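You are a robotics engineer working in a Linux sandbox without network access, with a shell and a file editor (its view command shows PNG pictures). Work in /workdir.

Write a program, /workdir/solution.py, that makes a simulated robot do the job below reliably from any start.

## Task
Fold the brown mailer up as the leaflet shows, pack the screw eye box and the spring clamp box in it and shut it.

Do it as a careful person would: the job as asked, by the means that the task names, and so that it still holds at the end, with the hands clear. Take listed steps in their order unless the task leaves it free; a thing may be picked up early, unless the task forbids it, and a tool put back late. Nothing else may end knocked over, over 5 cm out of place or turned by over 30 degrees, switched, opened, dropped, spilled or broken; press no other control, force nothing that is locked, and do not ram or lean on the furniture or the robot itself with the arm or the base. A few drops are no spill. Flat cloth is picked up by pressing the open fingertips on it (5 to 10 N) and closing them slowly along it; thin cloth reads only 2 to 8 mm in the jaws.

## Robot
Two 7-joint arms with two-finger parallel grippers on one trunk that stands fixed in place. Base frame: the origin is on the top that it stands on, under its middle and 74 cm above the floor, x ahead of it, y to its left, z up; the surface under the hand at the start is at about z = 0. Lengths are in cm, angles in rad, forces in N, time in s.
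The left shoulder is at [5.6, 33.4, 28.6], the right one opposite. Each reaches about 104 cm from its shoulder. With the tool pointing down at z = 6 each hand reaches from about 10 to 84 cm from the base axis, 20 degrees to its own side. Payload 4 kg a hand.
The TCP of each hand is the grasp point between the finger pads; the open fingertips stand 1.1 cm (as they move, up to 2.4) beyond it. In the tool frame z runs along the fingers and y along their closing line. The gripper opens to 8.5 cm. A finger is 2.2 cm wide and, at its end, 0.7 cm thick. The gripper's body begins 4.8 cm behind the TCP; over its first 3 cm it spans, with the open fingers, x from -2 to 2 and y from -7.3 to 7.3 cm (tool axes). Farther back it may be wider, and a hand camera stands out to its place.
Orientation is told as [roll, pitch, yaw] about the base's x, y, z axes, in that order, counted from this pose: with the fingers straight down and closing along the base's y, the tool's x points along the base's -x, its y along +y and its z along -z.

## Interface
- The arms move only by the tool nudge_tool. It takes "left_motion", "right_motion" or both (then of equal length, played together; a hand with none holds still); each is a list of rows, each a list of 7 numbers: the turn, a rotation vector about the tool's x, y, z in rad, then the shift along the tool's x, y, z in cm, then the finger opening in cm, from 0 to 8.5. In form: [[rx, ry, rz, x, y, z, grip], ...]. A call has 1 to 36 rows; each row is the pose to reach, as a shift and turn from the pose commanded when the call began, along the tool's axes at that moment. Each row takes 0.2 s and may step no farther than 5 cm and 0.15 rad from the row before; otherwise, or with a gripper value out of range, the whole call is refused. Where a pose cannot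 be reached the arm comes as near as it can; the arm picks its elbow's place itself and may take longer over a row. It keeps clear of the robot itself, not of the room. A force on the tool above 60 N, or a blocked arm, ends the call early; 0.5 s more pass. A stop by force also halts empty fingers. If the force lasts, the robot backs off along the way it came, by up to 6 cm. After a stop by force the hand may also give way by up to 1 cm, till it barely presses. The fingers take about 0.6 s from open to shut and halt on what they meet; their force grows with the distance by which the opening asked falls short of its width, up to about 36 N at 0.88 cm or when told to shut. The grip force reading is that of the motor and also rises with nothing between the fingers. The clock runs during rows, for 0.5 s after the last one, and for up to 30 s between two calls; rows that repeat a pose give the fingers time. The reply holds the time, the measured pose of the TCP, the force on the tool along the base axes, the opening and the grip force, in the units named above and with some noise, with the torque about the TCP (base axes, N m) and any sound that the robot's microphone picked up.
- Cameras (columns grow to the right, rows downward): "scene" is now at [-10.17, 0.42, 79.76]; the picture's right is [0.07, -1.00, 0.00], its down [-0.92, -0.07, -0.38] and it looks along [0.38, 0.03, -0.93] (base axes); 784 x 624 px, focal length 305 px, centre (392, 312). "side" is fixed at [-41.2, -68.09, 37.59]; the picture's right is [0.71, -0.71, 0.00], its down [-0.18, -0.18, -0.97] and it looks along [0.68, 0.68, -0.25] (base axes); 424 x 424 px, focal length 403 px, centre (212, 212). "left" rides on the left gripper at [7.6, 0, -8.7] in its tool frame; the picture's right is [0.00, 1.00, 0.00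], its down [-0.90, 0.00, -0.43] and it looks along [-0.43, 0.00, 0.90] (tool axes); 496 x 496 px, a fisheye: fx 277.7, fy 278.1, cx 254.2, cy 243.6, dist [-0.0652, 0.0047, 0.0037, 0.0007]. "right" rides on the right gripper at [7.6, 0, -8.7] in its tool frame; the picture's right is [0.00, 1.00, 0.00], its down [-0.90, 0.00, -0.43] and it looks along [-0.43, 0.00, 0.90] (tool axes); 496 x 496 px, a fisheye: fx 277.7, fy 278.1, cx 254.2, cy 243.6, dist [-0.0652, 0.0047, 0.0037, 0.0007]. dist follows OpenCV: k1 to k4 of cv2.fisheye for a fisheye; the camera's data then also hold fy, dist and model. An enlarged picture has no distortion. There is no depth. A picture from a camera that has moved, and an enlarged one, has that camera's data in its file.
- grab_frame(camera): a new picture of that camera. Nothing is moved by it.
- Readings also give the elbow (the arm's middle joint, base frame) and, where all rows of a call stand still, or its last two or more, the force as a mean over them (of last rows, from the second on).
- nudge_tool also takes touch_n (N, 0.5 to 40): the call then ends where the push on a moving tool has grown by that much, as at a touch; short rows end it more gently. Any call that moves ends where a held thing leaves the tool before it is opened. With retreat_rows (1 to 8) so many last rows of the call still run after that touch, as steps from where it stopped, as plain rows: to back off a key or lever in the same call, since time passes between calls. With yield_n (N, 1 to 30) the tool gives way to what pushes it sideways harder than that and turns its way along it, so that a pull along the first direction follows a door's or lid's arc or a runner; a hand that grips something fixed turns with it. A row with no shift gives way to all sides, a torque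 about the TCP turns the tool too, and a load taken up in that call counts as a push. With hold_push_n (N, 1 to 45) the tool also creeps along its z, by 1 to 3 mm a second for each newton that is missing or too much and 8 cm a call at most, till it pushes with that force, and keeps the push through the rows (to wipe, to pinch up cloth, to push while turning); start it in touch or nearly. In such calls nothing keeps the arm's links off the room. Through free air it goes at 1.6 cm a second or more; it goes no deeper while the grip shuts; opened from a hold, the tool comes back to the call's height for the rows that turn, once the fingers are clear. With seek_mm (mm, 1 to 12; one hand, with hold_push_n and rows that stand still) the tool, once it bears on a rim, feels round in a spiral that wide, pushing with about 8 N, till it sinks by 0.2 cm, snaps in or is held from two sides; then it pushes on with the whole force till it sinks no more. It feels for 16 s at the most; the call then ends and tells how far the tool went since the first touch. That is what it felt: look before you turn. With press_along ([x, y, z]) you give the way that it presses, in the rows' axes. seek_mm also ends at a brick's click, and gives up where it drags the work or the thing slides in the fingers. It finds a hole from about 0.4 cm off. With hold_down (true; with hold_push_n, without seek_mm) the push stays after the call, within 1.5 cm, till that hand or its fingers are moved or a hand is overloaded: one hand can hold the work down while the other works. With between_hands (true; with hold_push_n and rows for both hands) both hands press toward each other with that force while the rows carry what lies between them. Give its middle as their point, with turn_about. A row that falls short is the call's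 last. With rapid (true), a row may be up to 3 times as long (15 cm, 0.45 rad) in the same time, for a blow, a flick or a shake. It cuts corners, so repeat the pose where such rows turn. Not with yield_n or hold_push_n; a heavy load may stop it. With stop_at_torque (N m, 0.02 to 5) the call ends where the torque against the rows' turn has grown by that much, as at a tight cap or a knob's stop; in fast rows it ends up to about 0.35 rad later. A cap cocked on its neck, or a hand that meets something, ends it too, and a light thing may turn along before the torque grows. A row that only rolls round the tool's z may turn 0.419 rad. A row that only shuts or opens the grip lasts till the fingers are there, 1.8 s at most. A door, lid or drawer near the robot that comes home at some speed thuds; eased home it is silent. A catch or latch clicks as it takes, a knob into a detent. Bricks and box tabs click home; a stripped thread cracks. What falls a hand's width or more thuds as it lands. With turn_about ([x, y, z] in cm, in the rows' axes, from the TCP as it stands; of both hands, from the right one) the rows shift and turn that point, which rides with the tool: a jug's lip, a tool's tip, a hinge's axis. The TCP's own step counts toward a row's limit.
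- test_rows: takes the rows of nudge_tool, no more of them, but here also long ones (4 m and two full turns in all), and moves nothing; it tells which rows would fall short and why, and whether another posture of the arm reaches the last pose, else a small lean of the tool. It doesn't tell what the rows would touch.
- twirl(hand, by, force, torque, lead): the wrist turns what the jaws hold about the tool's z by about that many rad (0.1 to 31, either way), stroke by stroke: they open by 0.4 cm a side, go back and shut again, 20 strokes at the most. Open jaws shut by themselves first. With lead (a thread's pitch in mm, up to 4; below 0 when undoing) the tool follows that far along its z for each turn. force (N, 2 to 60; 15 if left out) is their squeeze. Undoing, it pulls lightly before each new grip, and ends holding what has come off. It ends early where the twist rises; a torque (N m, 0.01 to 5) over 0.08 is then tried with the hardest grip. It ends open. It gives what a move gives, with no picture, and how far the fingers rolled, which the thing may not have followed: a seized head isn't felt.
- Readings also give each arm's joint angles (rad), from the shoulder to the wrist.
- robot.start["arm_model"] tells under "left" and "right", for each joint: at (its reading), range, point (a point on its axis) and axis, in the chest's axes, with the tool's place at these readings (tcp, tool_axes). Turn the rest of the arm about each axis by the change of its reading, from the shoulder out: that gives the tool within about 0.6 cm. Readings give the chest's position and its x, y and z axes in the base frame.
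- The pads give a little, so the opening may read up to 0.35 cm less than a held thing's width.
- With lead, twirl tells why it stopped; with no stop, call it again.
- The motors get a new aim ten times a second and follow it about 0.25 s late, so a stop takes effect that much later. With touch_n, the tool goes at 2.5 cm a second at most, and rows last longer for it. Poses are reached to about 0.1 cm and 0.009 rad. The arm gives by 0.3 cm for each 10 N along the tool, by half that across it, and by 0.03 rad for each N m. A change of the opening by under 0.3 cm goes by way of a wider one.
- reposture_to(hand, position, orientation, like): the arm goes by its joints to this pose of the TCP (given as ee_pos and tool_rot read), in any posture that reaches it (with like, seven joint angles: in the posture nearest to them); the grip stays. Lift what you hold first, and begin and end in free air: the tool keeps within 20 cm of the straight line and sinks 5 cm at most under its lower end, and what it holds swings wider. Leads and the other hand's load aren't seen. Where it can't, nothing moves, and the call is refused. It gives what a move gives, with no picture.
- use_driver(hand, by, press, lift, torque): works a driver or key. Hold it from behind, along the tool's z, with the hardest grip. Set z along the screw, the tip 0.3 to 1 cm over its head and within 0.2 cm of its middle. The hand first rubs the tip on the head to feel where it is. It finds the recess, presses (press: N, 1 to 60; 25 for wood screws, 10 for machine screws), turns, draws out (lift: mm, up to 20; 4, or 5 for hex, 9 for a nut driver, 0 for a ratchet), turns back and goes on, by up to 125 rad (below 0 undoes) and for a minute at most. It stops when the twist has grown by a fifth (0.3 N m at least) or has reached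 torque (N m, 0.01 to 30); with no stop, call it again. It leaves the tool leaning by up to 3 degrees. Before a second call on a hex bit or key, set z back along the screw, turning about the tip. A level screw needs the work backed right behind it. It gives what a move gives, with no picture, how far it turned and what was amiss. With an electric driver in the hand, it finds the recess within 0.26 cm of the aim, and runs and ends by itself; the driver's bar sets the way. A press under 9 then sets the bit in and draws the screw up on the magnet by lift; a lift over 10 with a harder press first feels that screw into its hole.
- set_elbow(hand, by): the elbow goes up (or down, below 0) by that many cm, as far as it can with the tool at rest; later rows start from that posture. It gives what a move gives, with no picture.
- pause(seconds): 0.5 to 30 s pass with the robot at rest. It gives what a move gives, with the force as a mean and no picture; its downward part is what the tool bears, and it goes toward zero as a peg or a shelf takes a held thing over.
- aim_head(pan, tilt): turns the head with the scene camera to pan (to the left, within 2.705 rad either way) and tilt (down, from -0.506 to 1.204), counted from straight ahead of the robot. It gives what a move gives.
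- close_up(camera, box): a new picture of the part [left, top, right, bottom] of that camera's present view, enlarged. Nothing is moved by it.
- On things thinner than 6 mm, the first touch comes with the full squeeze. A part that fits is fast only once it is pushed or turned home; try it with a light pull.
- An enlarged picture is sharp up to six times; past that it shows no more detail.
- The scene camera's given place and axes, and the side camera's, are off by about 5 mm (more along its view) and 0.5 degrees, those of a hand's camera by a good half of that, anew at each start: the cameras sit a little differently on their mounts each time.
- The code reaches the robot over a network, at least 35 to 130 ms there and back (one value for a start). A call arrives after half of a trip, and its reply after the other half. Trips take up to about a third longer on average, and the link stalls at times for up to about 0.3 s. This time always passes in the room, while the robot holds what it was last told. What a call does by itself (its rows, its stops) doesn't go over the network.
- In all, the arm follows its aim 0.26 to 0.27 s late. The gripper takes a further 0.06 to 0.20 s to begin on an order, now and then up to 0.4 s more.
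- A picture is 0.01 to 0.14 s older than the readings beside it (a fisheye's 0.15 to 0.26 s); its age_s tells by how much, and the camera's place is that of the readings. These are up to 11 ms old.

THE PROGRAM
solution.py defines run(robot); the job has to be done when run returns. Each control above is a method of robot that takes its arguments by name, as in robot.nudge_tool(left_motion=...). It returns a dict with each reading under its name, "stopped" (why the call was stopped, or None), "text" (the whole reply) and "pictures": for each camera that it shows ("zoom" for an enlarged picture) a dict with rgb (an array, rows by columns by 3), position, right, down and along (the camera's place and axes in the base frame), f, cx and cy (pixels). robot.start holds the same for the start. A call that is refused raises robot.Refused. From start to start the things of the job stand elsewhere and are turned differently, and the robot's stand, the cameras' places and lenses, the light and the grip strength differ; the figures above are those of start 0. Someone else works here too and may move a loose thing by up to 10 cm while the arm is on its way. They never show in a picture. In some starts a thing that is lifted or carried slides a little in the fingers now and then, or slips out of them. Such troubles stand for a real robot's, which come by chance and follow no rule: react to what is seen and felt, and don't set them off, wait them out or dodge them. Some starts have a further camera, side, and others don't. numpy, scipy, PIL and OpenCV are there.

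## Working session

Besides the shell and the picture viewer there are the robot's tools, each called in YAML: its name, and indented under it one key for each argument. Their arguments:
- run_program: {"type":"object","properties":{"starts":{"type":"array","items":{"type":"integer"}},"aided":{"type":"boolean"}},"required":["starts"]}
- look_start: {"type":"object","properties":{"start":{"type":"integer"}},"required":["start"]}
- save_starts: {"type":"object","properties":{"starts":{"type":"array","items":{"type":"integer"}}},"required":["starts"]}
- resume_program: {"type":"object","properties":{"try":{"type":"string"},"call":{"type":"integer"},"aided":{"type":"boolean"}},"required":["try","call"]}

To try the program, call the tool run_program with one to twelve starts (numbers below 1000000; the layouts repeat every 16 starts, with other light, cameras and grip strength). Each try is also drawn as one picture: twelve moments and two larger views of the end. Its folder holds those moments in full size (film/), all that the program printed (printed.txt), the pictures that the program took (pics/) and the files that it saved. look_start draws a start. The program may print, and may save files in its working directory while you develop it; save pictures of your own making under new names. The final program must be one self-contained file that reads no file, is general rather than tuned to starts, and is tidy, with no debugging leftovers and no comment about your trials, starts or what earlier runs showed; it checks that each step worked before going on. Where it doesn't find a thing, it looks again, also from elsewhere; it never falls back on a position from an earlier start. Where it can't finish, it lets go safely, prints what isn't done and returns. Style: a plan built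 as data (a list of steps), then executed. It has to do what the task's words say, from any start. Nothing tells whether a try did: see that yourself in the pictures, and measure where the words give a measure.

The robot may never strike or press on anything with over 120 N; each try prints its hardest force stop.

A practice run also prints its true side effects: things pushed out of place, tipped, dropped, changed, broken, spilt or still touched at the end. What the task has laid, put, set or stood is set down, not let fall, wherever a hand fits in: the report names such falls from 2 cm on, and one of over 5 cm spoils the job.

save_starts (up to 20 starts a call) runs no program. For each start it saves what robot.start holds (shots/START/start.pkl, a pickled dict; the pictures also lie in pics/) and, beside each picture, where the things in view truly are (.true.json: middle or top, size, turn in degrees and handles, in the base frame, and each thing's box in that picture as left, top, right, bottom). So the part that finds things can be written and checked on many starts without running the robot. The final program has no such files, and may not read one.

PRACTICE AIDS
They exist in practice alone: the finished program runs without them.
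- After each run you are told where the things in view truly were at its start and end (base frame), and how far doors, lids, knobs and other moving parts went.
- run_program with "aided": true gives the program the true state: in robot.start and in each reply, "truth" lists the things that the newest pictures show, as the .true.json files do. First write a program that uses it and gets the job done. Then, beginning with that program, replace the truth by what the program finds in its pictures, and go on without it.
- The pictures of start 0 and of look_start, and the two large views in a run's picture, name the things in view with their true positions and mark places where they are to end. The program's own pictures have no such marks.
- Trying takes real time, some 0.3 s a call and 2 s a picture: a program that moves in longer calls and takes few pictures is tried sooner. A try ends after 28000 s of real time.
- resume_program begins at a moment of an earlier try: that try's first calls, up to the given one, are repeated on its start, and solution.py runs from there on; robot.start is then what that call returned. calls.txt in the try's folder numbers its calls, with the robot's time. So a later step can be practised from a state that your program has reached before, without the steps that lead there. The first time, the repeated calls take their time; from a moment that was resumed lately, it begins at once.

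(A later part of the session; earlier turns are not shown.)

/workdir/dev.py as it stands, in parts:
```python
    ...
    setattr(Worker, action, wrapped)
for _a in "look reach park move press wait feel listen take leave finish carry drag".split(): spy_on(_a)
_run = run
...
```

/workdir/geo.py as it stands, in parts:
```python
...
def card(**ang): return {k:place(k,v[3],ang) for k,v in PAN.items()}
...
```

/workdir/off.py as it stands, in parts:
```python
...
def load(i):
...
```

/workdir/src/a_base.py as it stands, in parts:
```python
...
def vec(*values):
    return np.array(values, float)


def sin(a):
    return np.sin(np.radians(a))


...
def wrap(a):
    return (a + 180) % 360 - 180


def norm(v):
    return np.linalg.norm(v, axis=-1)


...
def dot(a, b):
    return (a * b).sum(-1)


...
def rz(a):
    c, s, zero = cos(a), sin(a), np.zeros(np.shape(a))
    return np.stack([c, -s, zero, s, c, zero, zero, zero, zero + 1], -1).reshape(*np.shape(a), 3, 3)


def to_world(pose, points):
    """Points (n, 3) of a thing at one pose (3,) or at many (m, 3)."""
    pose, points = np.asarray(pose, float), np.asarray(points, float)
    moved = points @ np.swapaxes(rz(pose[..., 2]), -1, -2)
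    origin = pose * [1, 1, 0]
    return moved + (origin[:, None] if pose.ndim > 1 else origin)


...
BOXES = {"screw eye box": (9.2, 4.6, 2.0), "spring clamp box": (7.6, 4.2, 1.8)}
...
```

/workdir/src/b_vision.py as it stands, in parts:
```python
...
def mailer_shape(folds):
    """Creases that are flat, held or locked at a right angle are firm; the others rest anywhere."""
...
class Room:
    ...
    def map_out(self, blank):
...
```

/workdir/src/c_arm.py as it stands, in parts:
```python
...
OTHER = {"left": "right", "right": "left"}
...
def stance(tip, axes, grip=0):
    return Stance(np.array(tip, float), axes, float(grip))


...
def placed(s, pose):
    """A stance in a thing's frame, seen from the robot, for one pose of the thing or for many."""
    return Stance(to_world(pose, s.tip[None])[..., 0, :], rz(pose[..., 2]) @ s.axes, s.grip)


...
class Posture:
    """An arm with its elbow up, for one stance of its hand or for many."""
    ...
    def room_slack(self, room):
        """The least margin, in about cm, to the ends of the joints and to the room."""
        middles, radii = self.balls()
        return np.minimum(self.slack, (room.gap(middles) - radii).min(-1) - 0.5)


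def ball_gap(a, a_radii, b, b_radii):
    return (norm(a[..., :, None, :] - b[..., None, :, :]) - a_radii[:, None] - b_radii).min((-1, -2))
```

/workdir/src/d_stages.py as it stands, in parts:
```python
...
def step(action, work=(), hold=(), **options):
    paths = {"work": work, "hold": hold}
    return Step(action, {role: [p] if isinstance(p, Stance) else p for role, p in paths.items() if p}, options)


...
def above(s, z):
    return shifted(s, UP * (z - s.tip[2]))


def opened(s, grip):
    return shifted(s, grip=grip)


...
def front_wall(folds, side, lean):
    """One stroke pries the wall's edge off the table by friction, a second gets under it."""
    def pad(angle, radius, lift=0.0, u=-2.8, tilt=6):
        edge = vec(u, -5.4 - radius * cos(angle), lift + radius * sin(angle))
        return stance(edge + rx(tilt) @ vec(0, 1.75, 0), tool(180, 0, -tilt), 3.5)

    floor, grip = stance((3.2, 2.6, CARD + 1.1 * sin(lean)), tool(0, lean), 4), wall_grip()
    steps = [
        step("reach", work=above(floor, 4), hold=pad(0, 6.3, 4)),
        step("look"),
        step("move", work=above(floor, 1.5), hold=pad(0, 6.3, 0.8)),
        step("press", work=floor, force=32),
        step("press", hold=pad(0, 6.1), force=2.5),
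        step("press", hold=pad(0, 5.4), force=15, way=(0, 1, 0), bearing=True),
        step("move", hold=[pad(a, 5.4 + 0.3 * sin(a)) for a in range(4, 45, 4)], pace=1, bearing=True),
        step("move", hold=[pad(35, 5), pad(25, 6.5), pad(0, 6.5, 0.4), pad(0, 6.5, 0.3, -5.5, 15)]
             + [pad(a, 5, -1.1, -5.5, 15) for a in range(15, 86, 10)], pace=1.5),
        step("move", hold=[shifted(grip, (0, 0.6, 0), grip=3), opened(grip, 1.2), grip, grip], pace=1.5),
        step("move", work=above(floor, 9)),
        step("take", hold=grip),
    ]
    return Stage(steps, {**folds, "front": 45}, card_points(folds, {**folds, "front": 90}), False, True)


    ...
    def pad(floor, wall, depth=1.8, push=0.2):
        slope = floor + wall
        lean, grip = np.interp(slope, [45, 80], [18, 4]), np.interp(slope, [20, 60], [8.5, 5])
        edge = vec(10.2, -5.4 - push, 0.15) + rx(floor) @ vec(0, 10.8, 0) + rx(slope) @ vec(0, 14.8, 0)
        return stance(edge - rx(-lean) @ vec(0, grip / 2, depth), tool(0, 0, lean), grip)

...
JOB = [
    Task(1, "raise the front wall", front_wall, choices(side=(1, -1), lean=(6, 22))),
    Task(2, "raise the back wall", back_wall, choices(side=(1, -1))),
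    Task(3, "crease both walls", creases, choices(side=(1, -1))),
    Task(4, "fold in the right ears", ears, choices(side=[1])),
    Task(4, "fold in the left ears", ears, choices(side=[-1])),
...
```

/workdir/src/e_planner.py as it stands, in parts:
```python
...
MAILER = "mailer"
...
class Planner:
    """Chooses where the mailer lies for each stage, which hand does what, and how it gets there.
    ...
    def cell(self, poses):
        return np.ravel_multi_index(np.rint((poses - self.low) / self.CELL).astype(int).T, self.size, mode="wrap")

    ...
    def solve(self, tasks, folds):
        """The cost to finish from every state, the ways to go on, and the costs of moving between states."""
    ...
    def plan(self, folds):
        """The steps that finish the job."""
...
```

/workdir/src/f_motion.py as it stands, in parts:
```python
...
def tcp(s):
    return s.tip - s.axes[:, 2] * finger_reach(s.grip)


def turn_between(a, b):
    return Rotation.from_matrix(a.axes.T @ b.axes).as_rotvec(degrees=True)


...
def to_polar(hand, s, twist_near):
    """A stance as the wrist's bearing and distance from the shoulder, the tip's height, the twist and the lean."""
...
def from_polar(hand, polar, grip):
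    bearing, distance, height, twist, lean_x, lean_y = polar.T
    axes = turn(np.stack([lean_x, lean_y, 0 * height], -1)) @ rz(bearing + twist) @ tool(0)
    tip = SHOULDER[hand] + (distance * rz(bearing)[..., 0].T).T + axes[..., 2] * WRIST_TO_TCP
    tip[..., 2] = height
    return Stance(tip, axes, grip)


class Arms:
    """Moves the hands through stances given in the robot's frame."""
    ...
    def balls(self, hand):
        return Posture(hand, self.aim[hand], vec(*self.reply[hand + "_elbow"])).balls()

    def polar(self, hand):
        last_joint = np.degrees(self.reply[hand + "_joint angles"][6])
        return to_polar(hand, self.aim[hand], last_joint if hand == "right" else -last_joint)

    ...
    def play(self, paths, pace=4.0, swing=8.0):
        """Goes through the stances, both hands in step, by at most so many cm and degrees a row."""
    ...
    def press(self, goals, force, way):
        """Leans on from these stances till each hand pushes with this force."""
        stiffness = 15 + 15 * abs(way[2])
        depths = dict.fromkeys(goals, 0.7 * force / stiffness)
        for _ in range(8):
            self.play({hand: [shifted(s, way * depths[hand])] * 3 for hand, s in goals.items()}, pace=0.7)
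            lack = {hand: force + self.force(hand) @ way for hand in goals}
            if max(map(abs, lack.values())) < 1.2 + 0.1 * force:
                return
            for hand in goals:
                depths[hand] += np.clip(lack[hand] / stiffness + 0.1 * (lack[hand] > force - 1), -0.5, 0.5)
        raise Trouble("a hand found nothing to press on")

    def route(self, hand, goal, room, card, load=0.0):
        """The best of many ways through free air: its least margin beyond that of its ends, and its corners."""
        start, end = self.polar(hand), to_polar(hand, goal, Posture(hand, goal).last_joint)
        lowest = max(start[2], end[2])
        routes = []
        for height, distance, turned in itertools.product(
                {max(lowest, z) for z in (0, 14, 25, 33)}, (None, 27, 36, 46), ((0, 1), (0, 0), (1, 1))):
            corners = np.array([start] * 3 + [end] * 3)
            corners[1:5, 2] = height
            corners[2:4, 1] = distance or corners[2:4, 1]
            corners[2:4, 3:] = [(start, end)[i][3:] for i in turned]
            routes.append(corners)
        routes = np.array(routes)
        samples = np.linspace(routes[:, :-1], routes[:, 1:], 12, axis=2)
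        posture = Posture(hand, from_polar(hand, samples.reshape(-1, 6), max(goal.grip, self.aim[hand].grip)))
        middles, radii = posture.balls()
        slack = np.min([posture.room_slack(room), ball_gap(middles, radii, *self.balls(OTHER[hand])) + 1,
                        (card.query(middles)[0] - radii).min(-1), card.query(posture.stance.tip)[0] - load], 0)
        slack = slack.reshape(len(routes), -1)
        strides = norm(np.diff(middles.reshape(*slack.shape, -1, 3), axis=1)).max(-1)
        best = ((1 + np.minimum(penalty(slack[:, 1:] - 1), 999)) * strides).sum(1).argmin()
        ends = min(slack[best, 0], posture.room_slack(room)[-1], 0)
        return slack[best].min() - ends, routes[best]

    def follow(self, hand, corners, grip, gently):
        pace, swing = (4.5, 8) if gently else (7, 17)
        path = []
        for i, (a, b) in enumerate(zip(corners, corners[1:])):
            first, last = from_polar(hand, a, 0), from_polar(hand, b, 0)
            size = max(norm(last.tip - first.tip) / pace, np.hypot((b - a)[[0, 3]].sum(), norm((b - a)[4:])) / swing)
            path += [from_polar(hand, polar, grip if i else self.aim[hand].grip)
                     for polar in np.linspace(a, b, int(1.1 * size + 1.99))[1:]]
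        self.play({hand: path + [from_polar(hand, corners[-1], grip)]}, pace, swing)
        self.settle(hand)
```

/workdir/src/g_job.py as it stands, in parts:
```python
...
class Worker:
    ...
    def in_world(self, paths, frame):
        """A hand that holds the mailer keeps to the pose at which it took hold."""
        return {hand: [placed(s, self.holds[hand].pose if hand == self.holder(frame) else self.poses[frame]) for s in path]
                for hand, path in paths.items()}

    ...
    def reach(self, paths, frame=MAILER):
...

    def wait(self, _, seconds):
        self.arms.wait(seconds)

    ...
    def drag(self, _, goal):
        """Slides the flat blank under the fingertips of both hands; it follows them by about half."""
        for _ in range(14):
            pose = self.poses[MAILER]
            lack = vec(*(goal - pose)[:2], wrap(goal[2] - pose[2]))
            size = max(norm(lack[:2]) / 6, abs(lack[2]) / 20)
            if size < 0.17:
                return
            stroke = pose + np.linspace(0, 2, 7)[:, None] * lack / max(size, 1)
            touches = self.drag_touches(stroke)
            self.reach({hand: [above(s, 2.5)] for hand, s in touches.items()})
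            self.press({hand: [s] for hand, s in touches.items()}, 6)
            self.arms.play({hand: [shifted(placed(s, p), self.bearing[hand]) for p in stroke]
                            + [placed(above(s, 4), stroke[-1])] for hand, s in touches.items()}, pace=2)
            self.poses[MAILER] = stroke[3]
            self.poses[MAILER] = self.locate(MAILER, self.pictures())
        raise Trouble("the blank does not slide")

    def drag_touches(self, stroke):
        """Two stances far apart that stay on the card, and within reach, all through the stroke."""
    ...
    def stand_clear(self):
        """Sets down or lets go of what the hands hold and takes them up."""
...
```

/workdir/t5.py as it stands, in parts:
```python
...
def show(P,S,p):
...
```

```bash
cd /workdir && python3 - <<'EOF'
def sub(p,a,b):
    s=open(p).read(); assert a in s,(p,a); open(p,'w').write(s.replace(a,b))
sub('src/d_stages.py','''        step("press", hold=pad(0, 5.4), force=15, way=(0, 1, 0), bearing=True),
''','''        step("find_edge", hold=pad(0, 5.3), force=14, way=(0, 1, 0)),
''')
sub('src/d_stages.py','pad(a, 5.4 + 0.3 * sin(a))','pad(a, 5.3 + 0.3 * sin(a))')
sub('src/d_stages.py','''pad(0, 6.5, 0.4), pad(0, 6.5, 0.3, -5.5, 15)]
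             + [pad(a, 5, -1.1, -5.5, 15) for a in range(15, 86, 10)]''','''pad(0, 6.3, 0.8, tilt=12), pad(0, 6.3, 0.2, -5.5, 17)]
             + [pad(a, 4.6, -1.1, -5.5, 17) for a in range(15, 86, 10)]''')
sub('src/f_motion.py','''15 + 15 * abs(way[2])
        depths = dict.fromkeys(goals, 0.7 * force / stiffness)''','''12 + 18 * abs(way[2])
        depths = dict.fromkeys(goals, force / stiffness)''')
sub('src/f_motion.py','< 1.2 + 0.1 * force','< 1.1 + 0.13 * force')
sub('src/g_job.py','''    def wait(self, _, seconds):''','''    def find_edge(self, paths, force, way):
        """Presses sideways on an edge of the mailer, and takes the mailer to be where that is felt."""
        self.press(paths, force, way, bearing=True)
        way = rz(self.poses[MAILER][2]) @ way
        for hand, (expected,) in self.in_world(paths, MAILER).items():
            beyond = way * dot(self.arms.measured(hand, expected.grip).tip - expected.tip, way)
            self.poses[MAILER], self.bearing[hand] = self.poses[MAILER] + beyond, self.bearing[hand] - beyond

    def wait(self, _, seconds):''')
open('ed.py','w').write('''def sub(p,a,b):
    p={'a':'src/a_base.py','b':'src/b_vision.py','c':'src/c_arm.py','d':'src/d_stages.py','e':'src/e_planner.py','f':'src/f_motion.py','g':'src/g_job.py'}.get(p,p)
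    s=open(p).read()
    if isinstance(a,tuple):
        i=s.index(a[0]); j=s.index(a[1],i) if a[1] else len(s); s=s[:i]+b+s[j:]
    else:
        assert a in s,(p,a); s=s.replace(a,b)
    open(p,'w').write(s)
''')
EOF
cat > dry.py <<'EOF'
exec(open('off.py').read()); import os,hashlib
exec(open('t5.py').read().split("exec(open('off.py').read())")[1].split("if __name__")[0])
class DryArms(Arms):
    rows=0
    def measured(s,h,g): return opened(s.aim[h],g) if hasattr(s,'aim') else Arms.measured(s,h,g)
    def send(s,rows,rapid):
        last=s.aim
        for r in rows:
            for h in r: assert norm(tcp(r[h])-tcp(last[h]))<(15 if rapid else 5) and norm(turn_between(last[h],r[h]))<(25 if rapid else 8.5)
            last=r
        s.aim.update(rows[-1]); s.rows+=len(rows)+3; s.reply=dict(s.reply)
        for h in rows[0]:
            p=Posture(h,s.aim[h]); s.reply[h+'_elbow']=p.limbs[6]; s.reply[h+'_joint angles']=[0]*6+[np.radians(p.last_joint)*(1 if h=='right' else -1)]
        return len(rows)
    def press(s,g,f,w): s.play({h:[x] for h,x in g.items()})
    def wait(s,t): s.rows+=5*t
    def route(s,h,g,*a):
        m,c=Arms.route(s,h,g,*a); s.note=(h,round(m,1),c[0].round(),c[-1].round()); 
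        if -1.5<m<-0.5: print('   tight',*s.note)
        return m,c
class Dry(Worker):
    def pictures(s,*a): return []
    def locate(s,n,p): return s.poses[n]
    def feel(s,*a,**k): pass
    listen=check=regauge=feel
    def drag(s,_,goal):
        while True:
            pose=s.poses[MAILER]; lack=vec(*(goal-pose)[:2],wrap(goal[2]-pose[2])); size=max(norm(lack[:2])/6,abs(lack[2])/20)
            if size<.17: return
            st=pose+np.linspace(0,2,7)[:,None]*lack/max(size,1); T=s.drag_touches(st); s.reach({h:[above(x,2.5)] for h,x in T.items()})
            s.arms.play({h:[placed(above(x,4),st[-1])] for h,x in T.items()}); s.poses[MAILER]=st[3]; print('  drag',[T[h].tip[:2] for h in T])
class R: pass
os.makedirs('/tmp/plans',exist_ok=True); H=hashlib.md5(''.join(open(f).read() for f in sorted(glob.glob('src/[a-e]*.py'))).encode()).hexdigest()[:6]
for i in map(int,sys.argv[1:]):
    t,th,pics,room=load(i); p=th['brown mailer']; room.map_out([to_world(p,o) for o in mailer_shape({}).outlines])
    r=R(); r.start=t; w=Dry(r); w.arms=DryArms(r); w.room=room; w.poses.update({MAILER:p,**{n:th[n] for n in BOXES}}); f=f'/tmp/plans/{i}_{H}'
    try:
        if not os.path.exists(f):
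            P=Planner(room,w.poses,JOB); S=P.plan({}); pickle.dump(S,open(f,'wb')); print(i,round(P.solve(JOB,{})[0][0,P.cell(p)]),show(P,S,p) if os.environ.get('V') else '')
        for a,paths,o in pickle.load(open(f,'rb')): getattr(w,a)(paths,**o)
        w.stand_clear(); print(i,'ok',w.arms.rows//5,'s',flush=True)
    except Trouble as e: print(i,'TROUBLE',w.tasks[:1] and w.tasks[0].name,a,e,*w.arms.note,flush=True)
EOF
cat > dr <<'EOF'
#!/bin/bash
export OMP_NUM_THREADS=1 OPENBLAS_NUM_THREADS=1; echo "$@" | xargs -n1 -P2 sh -c 'python3 dry.py $0 2>&1 | cat'
EOF
chmod +x dr; time ./dr 1 2 0 3
```

```text
2 268 
2 TROUBLE raise the back wall park an arm's way is blocked right -7.8 [ 73.  35.   9.  41. -20.  -9.] [-10.  28.  25.  41.   0.  -0.]
1 212 
1 TROUBLE raise the back wall park an arm's way is blocked right -4.7 [ 76.  27.   9.  45. -19. -11.] [-30.  28.  25.   0.   0.  -0.]
3 290 
3 TROUBLE raise the front wall drag an arm's way is blocked right -7.1 [ 49.  48.  30. 131.   0.  -0.] [ 74.  71.   2. 103.   0.  -0.]
0 378 
  drag [array([-3.5, 22. ]), array([-3.5, -2. ])]
0 TROUBLE raise the front wall drag an arm's way is blocked right -4.7 [ 79.  43.   4. -28.   0.  -0.] [  0.  28.  25. -28.   0.  -0.]
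real	0m56.147s
user	1m45.233s
sys	0m3.229s
```

```bash
cd /workdir && python3 - <<'EOF'
from ed import sub
sub('dry.py',"""        if -1.5<m<-0.5""","""        if m<-0.5:
            P=Posture(h,from_polar(h,np.linspace(c[:-1],c[1:],4,axis=1).reshape(-1,6),4)); b,r=P.balls()
            s.note+=('\\n via',c[2].round(),*['\\n '+str(np.minimum(x,9).round().astype(int)) for x in (P.slack,P.room_slack(a[0]),ball_gap(b,r,*s.balls(OTHER[h]))+1,(a[1].query(b)[0]-r).min(-1))])
        if -1.5<m<-0.5""")
EOF
./dr 1 0 3
```

```text
1 TROUBLE raise the back wall park an arm's way is blocked right -4.7 [ 76.  27.   9.  45. -19. -11.] [-30.  28.  25.   0.   0.  -0.] 
 via [ 76.  27.  33.  45. -19. -11.] 
 [5 9 9 6 6 6 6 6 6 9 9 9 9 9 9 9 9 9 9 9] 
 [4 4 5 5 5 5 5 5 5 5 5 5 5 5 5 5 5 5 5 5] 
 [ 1 -1 -1 -2 -2 -2 -2 -2 -2 -3  9  9  9  9  9  9  9  9  9  9] 
 [6 9 9 9 9 9 9 9 9 9 9 9 9 9 9 9 9 9 9 9]
  drag [array([-3.5, 22. ]), array([-3.5, -2. ])]
0 TROUBLE raise the front wall drag an arm's way is blocked right -4.7 [ 79.  43.   4. -28.   0.  -0.] [  0.  28.  25. -28.   0.  -0.] 
 via [ 79.  27.  25. -28.   0.  -0.] 
 [9 9 9 9 9 9 9 9 9 9 9 9 9 9 9 9 9 9 9 9] 
 [5 5 5 5 5 4 5 5 5 5 5 5 5 5 5 5 5 5 5 5] 
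 [ 3 -1 -4 -5 -5 -1  3  6  6 -3  4  9  9  9  9  9  9  9  9  9] 
 [4 9 9 9 9 9 9 9 9 9 9 9 9 9 9 9 9 9 9 9]
3 TROUBLE raise the front wall drag an arm's way is blocked right -7.1 [ 49.  48.  30. 131.   0.  -0.] [ 74.  71.   2. 103.   0.  -0.] 
 via [ 49.  27.  30. 131.   0.  -0.] 
 [ 5  5  5  5  5  5  5  5  5  7  8  9  9  9  5 -8 -8 -4 -2  0] 
 [ 5  5  5  5  5  5  5  5  5  5  5  5  5  5  4 -8 -8 -4 -2  0] 
 [ 9  9  9  9  9  9  9  9  9  9  9  9  9  9  6 -4 -4 -4 -2  3] 
 [9 9 9 9 9 9 9 9 9 9 9 9 9 9 9 9 9 9 9 2]
```

```bash
cd /workdir && python3 - <<'EOF'
from ed import sub
sub('f',("    def route(self","    def follow("),'''    def route(self, hand, goal, room, card, load=0.0):
        """The best of many ways through free air: its least margin beyond that of its ends, and its corners."""
        start, end = self.polar(hand), to_polar(hand, goal, Posture(hand, goal).last_joint)
        routes = []
        for height, distance in itertools.product((5, 14, 25, 33), (None, 27, 44)):
            corners = np.array([start, start, (start + end) / 2, end, end])
            corners[1:4, 2] = np.maximum(corners[1:4, 2], height)
            corners[2, 1] = distance or corners[2, 1]
            routes.append(corners)
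        routes, random = np.array(routes), np.random.default_rng(0)
        for spread in (1, 1, 1, 0.6, 0.6, 0.3, 0.3):
            samples = np.linspace(routes[:, :-1], routes[:, 1:], 10, axis=2)
            posture = Posture(hand, from_polar(hand, samples.reshape(-1, 6), max(goal.grip, self.aim[hand].grip)))
            middles, radii = posture.balls()
            in_room = posture.room_slack(room)
            slack = np.min([in_room, ball_gap(middles, radii, *self.balls(OTHER[hand])) + 1.5,
                            (card.query(middles, distance_upper_bound=14)[0] - radii).min(-1),
                            card.query(posture.stance.tip)[0] - load], 0).reshape(len(routes), -1)
            strides = norm(np.diff(middles.reshape(*slack.shape, -1, 3), axis=1)).max(-1)
            best = ((1 + 8 * np.exp(1.5 - slack[:, 1:] / 1.2)) * strides).sum(1).argmin()
            corners = routes[best]
            if slack[best].min() > min(4, *slack[best, [0, -1]]) - 0.3:
                break
            routes = np.array([corners] * 60)
            routes[1:, 1:4, :4] += random.normal(0, spread * vec(12, 5, 6, 25), (59, 3, 4)) * (random.random((59, 3, 1)) < 0.6)
            routes[:, 1:4, 2] = np.maximum(routes[:, 1:4, 2], 5)
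            routes[:, 1:4, 3] = np.clip(routes[:, 1:4, 3], *sorted((start[3], end[3])))
        return slack[best].min() - min(slack[best, 0], in_room[-1], 0), corners

''')
sub('g',"above(s, 2.5)","above(s, 4)")
EOF
time ./dr 1 0 3 2 4 21 6 7 8 9 10 11 12 13 14 15 | grep -v '^  drag'
```

```text
1 ok 287.0 s
0 ok 376.0 s
3 ok 315.0 s
2 ok 298.0 s
4 832 
4 TROUBLE raise the front wall drag the blank is out of reach of one hand right 2.3 [ 90.  46.   4. -23.   0.  -0.] [ 92.  47.   2. -45.   0.  -0.]
21 302 
21 ok 295.0 s
6 451 
6 ok 334.0 s
7 284 
7 ok 300.0 s
8 313 
   tight right -0.9 [ -3.  30.   4. -79.   0.  -0.] [38. 27.  4.  0. -4.  5.] 
 via [ 17.  27.   5. -39.  -2.   2.] 
 [7 7 7 7 7 6 5 4 4 4 4 4 4 4 4 4] 
 [4 5 5 5 5 5 5 4 4 4 4 4 4 4 4 4] 
 [ 9  9  9  9  9  9  7  3  3  2  0 -1 -1 -1 -1 -1] 
 [4 4 4 5 5 5 5 5 5 5 5 5 5 4 4 4]
8 ok 295.0 s
9 360 
9 TROUBLE raise the front wall drag the blank is out of reach of one hand right 4.1 [-14.  29.   4. -16.   8.  14.] [  66.   65.    4. -122.   13.    9.]
10 383 
10 ok 338.0 s
11 426 
11 ok 301.0 s
13 377 
13 ok 294.0 s
12 477 
12 ok 336.0 s
14 427 
   tight right -0.6 [ 81.  41.   9.  27. -21.  -7.] [ 0. 41. 25. 27.  0. -0.] 
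 via [ 77.  17.  12.  27. -10.  -3.] 
 [ 9  9  9  9  9  9  5 -1 -1  5  9  9  9  9  9  9] 
 [ 4  5  5  4  4  4  5 -1 -1  5  5  5  5  5  4  5] 
 [-1 -1 -1 -1 -1  1  4  7  7 -1  6  9  9  9  9  9] 
 [6 9 9 9 9 9 9 9 9 9 9 9 9 9 9 9]
14 ok 325.0 s
15 707 
15 ok 360.0 s
real	2m31.235s
user	4m43.586s
sys	0m9.557s
```

```bash
cd /workdir && sed -i 's/"look reach park move press/"look find_edge reach park move press/' dev.py && ./mk 9 0
```

```text
15:43:22
```

run_program:
  starts: [1,2]
  aided: true

```text
start 1: the program ran to its end; ended at 155 s after 65 calls; force stops 0; side effects: parcel front is still touched; parcel flap is still touched; picture: runs/054_start1/film.png
truly, at the start (base frame, cm): brown mailer middle [22.4, -18.3, 0.2], turned 121.0 degrees; screw eye box middle [19.0, -56.7, 1.0], turned 118.0 degrees; brown mailer inside top [22.1, -18.5, 0.3], turned 121.0 degrees; spring clamp box middle [17.7, 12.7, 0.9], turned -158.0 degrees; brown mailer front wall middle [29.4, -14.1, 0.2], turned to 0.0 degrees (shut 90.0, open 0.0); brown mailer right front ear middle [23.3, -4.4, 0.2], turned to -0.0 degrees (shut 90.0, open 0.0); brown mailer left front ear middle [35.2, -23.8, 0.2], turned to -0.0 degrees (shut 90.0, open 0.0); brown mailer right outer wall middle [16.1, -8.0, 0.2], turned to -0.0 degrees (shut 90.0, open 0.0); brown mailer right wall top middle [14.5, -5.4, 0.2], turned to 0.0 degrees (shut 90.0, open 0.0); brown mailer right inner wall middle [12.9, -2.8, 0.2], turned to 0.0 degrees (shut 90.0, open 0.0); brown mailer left outer wall middle [28.7, -28.6, 0.2], turned to -0.0 degrees (shut 90.0, open 0.0); brown mailer left wall top middle [30.3, -31.3, 0.2], turned to 0.0 degrees (shut 90.0, open 0.0); brown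 mailer back wall middle [15.5, -22.6, 0.2], turned to -0.0 degrees (shut 90.0, open 0.0); brown mailer right back ear middle [9.7, -12.8, 0.2], turned to 0.0 degrees (shut 90.0, open 0.0); brown mailer left inner wall middle [31.9, -33.9, 0.2], turned to 0.0 degrees (shut 90.0, open 0.0); brown mailer left back ear middle [21.5, -32.2, 0.2], turned to 0.0 degrees (shut 90.0, open 0.0)
truly, at the end (base frame, cm): brown mailer middle [24.1, -13.5, 0.2], turned 162.0 degrees; screw eye box middle [19.0, -56.7, 1.0], turned 118.0 degrees; brown mailer inside top [24.0, -13.9, 0.3], turned 162.0 degrees; spring clamp box middle [17.7, 12.7, 0.9], turned -158.0 degrees; brown mailer front wall middle [25.8, -8.4, 3.0], turned to 90.0 degrees (shut 90.0, open 0.0); brown mailer right front ear middle [15.3, -4.2, 2.9], turned to -16.8 degrees (shut 90.0, open 0.0); brown mailer left lid wing middle [29.3, -30.3, 5.2], turned to 1.3 degrees (shut 90.0, open 0.0); brown mailer right outer wall middle [12.6, -9.7, 0.2], turned to 0.3 degrees (shut 90.0, open 0.0); brown mailer left back ear middle [32.4, -24.6, 0.7], turned to 0.5 degrees (shut 90.0, open 0.0); brown mailer right wall top middle [9.7, -8.7, 0.2], turned to -0.3 degrees (shut 90.0, open 0.0); brown mailer left wall top middle [38.5, -18.3, 0.2], turned to -0.0 degrees (shut 90.0, open 0.0); brown mailer left inner wall middle [41.4, -19.2, 0.2], turned to -0.0 degrees (shut 90.0, open 0.0); brown mailer left outer wall middle [35.6, -17.3, 0.2], turned to 0.3 degrees (shut 90.0, open 0.0); brown mailer right inner wall middle [6.8, -7.8, 0.3], turned to 0.3 degrees (shut 90.0, open 0.0); brown mailer right back ear middle [10.8, -17.5, 0.7], turned to 1.2 degrees (shut 90.0, open 0.0); brown mailer back wall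 middle [21.5, -21.2, 0.7], turned to 11.9 degrees (shut 90.0, open 0.0)
truly, parts that move: brown mailer front wall turns from 90 (shut) to 0 (open) degrees: 0 at the start, 0 to 152.6 on the way, 90 at the end; brown mailer right front ear turns from 90 (shut) to 0 (open) degrees: -0 at the start, -40.3 to -0 on the way, -16.8 at the end; brown mailer left front ear turns from 90 (shut) to 0 (open) degrees: -0 at the start, -40.3 to -0 on the way, -16.8 at the end; brown mailer right outer wall turns from 90 (shut) to 0 (open) degrees: -0 at the start, -0.7 to 3.1 on the way, 0.3 at the end; brown mailer right wall top turns from 90 (shut) to 0 (open) degrees: 0 at the start, -0.4 to 3.5 on the way, -0.3 at the end; brown mailer right inner wall turns from 90 (shut) to 0 (open) degrees: 0 at the start, 0 to 1 on the way, 0.3 at the end; brown mailer left outer wall turns from 90 (shut) to 0 (open) degrees: -0 at the start, -0 to 0.5 on the way, 0.3 at the end; brown mailer left wall top turns from 90 (shut) to 0 (open) degrees: 0 at the start, 0 to 0 on the way, -0 at the end

start 2: the program ran to its end; ended at 45 s after 11 calls; force stops 1, the hardest at 60 N; side effects: parcel is still touched; picture: runs/054_start2/film.png
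truly, at the start (base frame, cm): brown mailer middle [24.8, -12.2, 0.2], turned 114.0 degrees; screw eye box middle [19.1, -37.0, 1.0], turned 74.0 degrees; brown mailer inside top [24.4, -12.4, 0.3], turned 114.0 degrees; spring clamp box middle [21.8, 23.3, 0.9], turned 58.0 degrees; brown mailer front wall middle [32.2, -8.9, 0.2], turned to 0.0 degrees (shut 90.0, open 0.0); brown mailer left inner wall middle [32.2, -28.8, 0.2], turned to 0.0 degrees (shut 90.0, open 0.0); brown mailer left front ear middle [36.7, -19.3, 0.2], turned to -0.0 degrees (shut 90.0, open 0.0); brown mailer right front ear middle [27.4, 1.4, 0.2], turned to -0.0 degrees (shut 90.0, open 0.0); brown mailer left wall top middle [31.0, -26.1, 0.2], turned to 0.0 degrees (shut 90.0, open 0.0); brown mailer left outer wall middle [29.7, -23.2, 0.2], turned to -0.0 degrees (shut 90.0, open 0.0)
truly, at the end (base frame, cm): brown mailer middle [24.1, -12.4, 0.2], turned 113.0 degrees; screw eye box middle [19.1, -37.0, 1.0], turned 74.0 degrees; brown mailer inside top [23.8, -12.6, 0.3], turned 113.0 degrees; spring clamp box middle [21.8, 23.3, 0.9], turned 58.0 degrees; brown mailer front wall middle [31.6, -9.2, 0.2], turned to 0.0 degrees (shut 90.0, open 0.0); brown mailer back wall middle [16.6, -15.6, 0.2], turned to 0.0 degrees (shut 90.0, open 0.0); brown mailer right outer wall middle [19.4, -1.3, 0.2], turned to 0.1 degrees (shut 90.0, open 0.0); brown mailer left front ear middle [36.0, -19.7, 0.2], turned to 0.0 degrees (shut 90.0, open 0.0); brown mailer right back ear middle [12.3, -5.1, 0.2], turned to 0.3 degrees (shut 90.0, open 0.0); brown mailer right wall top middle [18.2, 1.5, 0.2], turned to -0.0 degrees (shut 90.0, open 0.0); brown mailer right front ear middle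 [27.0, 1.2, 0.2], turned to 0.0 degrees (shut 90.0, open 0.0); brown mailer left outer wall middle [28.9, -23.5, 0.2], turned to 0.2 degrees (shut 90.0, open 0.0); brown mailer right inner wall middle [17.0, 4.3, 0.2], turned to -0.0 degrees (shut 90.0, open 0.0); brown mailer lid middle [9.3, -18.8, 0.2], turned to -0.0 degrees (shut 90.0, open 0.0); brown mailer left wall top middle [30.1, -26.4, 0.2], turned to -0.0 degrees (shut 90.0, open 0.0); brown mailer right lid wing middle [5.2, -9.4, 0.2], turned to 0.0 degrees (shut 90.0, open 0.0)
truly, parts that move: brown mailer front wall turns from 90 (shut) to 0 (open) degrees: 0 at the start, 0 to 0 on the way, 0 at the end; brown mailer left inner wall turns from 90 (shut) to 0 (open) degrees: 0 at the start, 0 to 0 on the way, 0 at the end; brown mailer left front ear turns from 90 (shut) to 0 (open) degrees: -0 at the start, -0 to -0 on the way, 0 at the end; brown mailer right front ear turns from 90 (shut) to 0 (open) degrees: -0 at the start, -0 to -0 on the way, 0 at the end; brown mailer left wall top turns from 90 (shut) to 0 (open) degrees: 0 at the start, 0 to 0 on the way, -0 at the end; brown mailer left outer wall turns from 90 (shut) to 0 (open) degrees: -0 at the start, -0 to 0.2 on the way, 0.2 at the end; brown mailer back wall turns from 90 (shut) to 0 (open) degrees: -0 at the start, -0 to -0 on the way, 0 at the end; brown mailer right outer wall turns from 90 (shut) to 0 (open) degrees: -0 at the start, -0 to 0.1 on the way, 0.1 at the end
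```

```bash
cd /workdir; ./lg 1 200 150 | tail -n +12 | grep -v -E ' (feel|take|leave|park|wait) ?[^=]*$' | head -70; ./lg 2 6
```

```text
 ! 14 stopped in row 3 (right hand): the held thing left the tool; the commanded pose is now the measured one
#15 t59 move R[3.2 2.6 9.] F[1 0 -1] g4.0 
#15 t59 finish raise the front wall 
#17 t66 carry err[-0. 0.1 0.5] 
#18 t68 move L[-5.4 -8.6 9.] F[1 0 0] g5.0 err[-0.1 -1.8 1.5] FW=51 
#20 t73 reach L[5.7 -8.9 9.1] F[0 0 0] g7.5 err[-0.1 -1.8 1.5] 
#23 t73 look err[-0. 0.2 -0.1] ((374), 416, 0.00)
#24 t81 move L[5.3 -5.4 1.8] F[0 3 6] g0.3 FW=89 
#25 t83 reach R[-10. 16.9 8.8] F[0 0 0] g8.5 
#28 t83 look err[0. 0.1 -0.1] ((390), 458, 0.01)
#29 t85 move R[-10.5 17.3 8.9] F[0 -1 1] g8.5 L[5.4 -5.3 2.8] F[0 1 1] g0.3 ROW=3 RWT=4 
#30 t87 move R[-10.3 15.9 2.8] F[0 2 -1] g8.5 err[-0.3 0.5 -1.1] 
#31 t88 move R[-10.4 14.7 7.7] F[0 2 -1] g8.5 L[5.3 -5.2 1.8] F[3 -2 8] g0.3 err[-0.1 0.5 -0.1] BW=7 FW=101 L=5 
#32 t92 move R[-10.5 1. 20.3] F[0 2 1] g5.0 err[-0.1 2.4 -1.1] BW=34 FW=140 LFE=-7 LLW=3 L=11 RFE=-7 
#34 t98 move R[-10.1 17.1 14.] F[-1 0 0] g8.5 BW=10 FW=90 LFE=-1 L=-1 RFE=-2 
#34 t98 finish raise the back wall 
#35 t101 move L[5.3 -6.9 9.] F[0 0 1] g5.0 FW=80 
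#37 t105 reach R[-3.2 28.3 9.] F[0 0 -1] g0.0 L[19.2 0.2 3.9] F[0 0 0] g6.0 
#40 t105 look err[-0.2 0.7 -1.] ((25), 42, 0.00)
#41 t107 move R[-2.8 29.2 1.5] F[0 0 0] g0.0 L[19. 0.3 1.2] F[-1 0 0] g6.0 err[-0.2 0.8 -1.] ROW=-0 RWT=1 
#44 t112 press L[18.8 0.5 0.2] F[-1 -4 24] g6.2 err[-0.3 0.8 -1.] 
#45 t116 move R[-3.3 3.4 4.6] F[0 0 0] g0.0 err[-0.3 1.3 -3.] L=36 
#46 t119 move R[-3.2 1.7 2.1] F[-1 0 0] g0.0 err[-0.3 1.3 -3.] 
#48 t132 move R[-3.3 -2.6 3.6] F[0 -3 0] g0.0 err[-0.3 0.6 -1.] FW=135 
#49 t134 move R[-3.3 -1.9 2.7] F[7 -10 30] g0.0 err[-0.3 0.5 -1.] FW=147 LFE=-19 RFE=-19 
#50 t136 wait err[-0.3 0.5 -1.] FW=153 LFE=-40 RFE=-40 
#51 t138 move R[-3.5 -8.6 9.1] F[0 0 0] g0.0 err[-0.3 0.5 -1.] FW=88 LFE=-17 RFE=-17 
 ! 52 stopped in row 3 (left hand): the held thing left the tool; the commanded pose is now the measured one
#53 t141 move L[18.9 -0. 8.6] F[0 0 0] g6.0 err[-0.3 0.6 -1.] 
#53 t141 finish crease both walls err[-0.3 0.6 -1.] 
#55 t145 reach L[5. -6.9 8.7] F[0 0 1] g7.5 err[-0.3 0.6 -1.] 
#58 t145 look err[-0. 0. -0.] ((94), 97, 0.01)
#59 t149 move L[5.6 -5.4 1.3] F[1 0 1] g0.3 
#61 t152 carry err[1.3 1.2 -10.5] 
#62 t155 reach R[-15.3 10. 7.8] F[0 0 1] g8.5 err[1.3 1.2 -10.5] 
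TROUBLE 65 fold in the right ears look the mailer has moved
#65 t155 look err[-0. -0.1 -0.1] ((85), 101, 0.02)
END 65 154.6 32 BW=12 FW=90 LFE=-17 L=36 RFE=-17
runs/054_start2
#9 t42 press L[-2.8 -10. 0.2] F[0 0 3] g3.5 
 ! 11 stopped in row 3 (right hand): the force on the tool passed its limit at 60 N (the readings are from after the stop); the commanded pose is now the measured one
TROUBLE 11 raise the front wall press an arm stopped short (stopped in row 3 (right hand): the force on the tool passed its limit at 60 N (the readings are from after the
#11 t45 press L[-2.6 -9.3 0.1] F[1 1 -1] g5.0 err[-0. -0.9 1.1] 
#11 t45 find_edge L[-2.6 -9.3 0.1] F[1 1 -1] g5.0 err[-0. -0.9 1.1] 
END 11 44.6 28 
```

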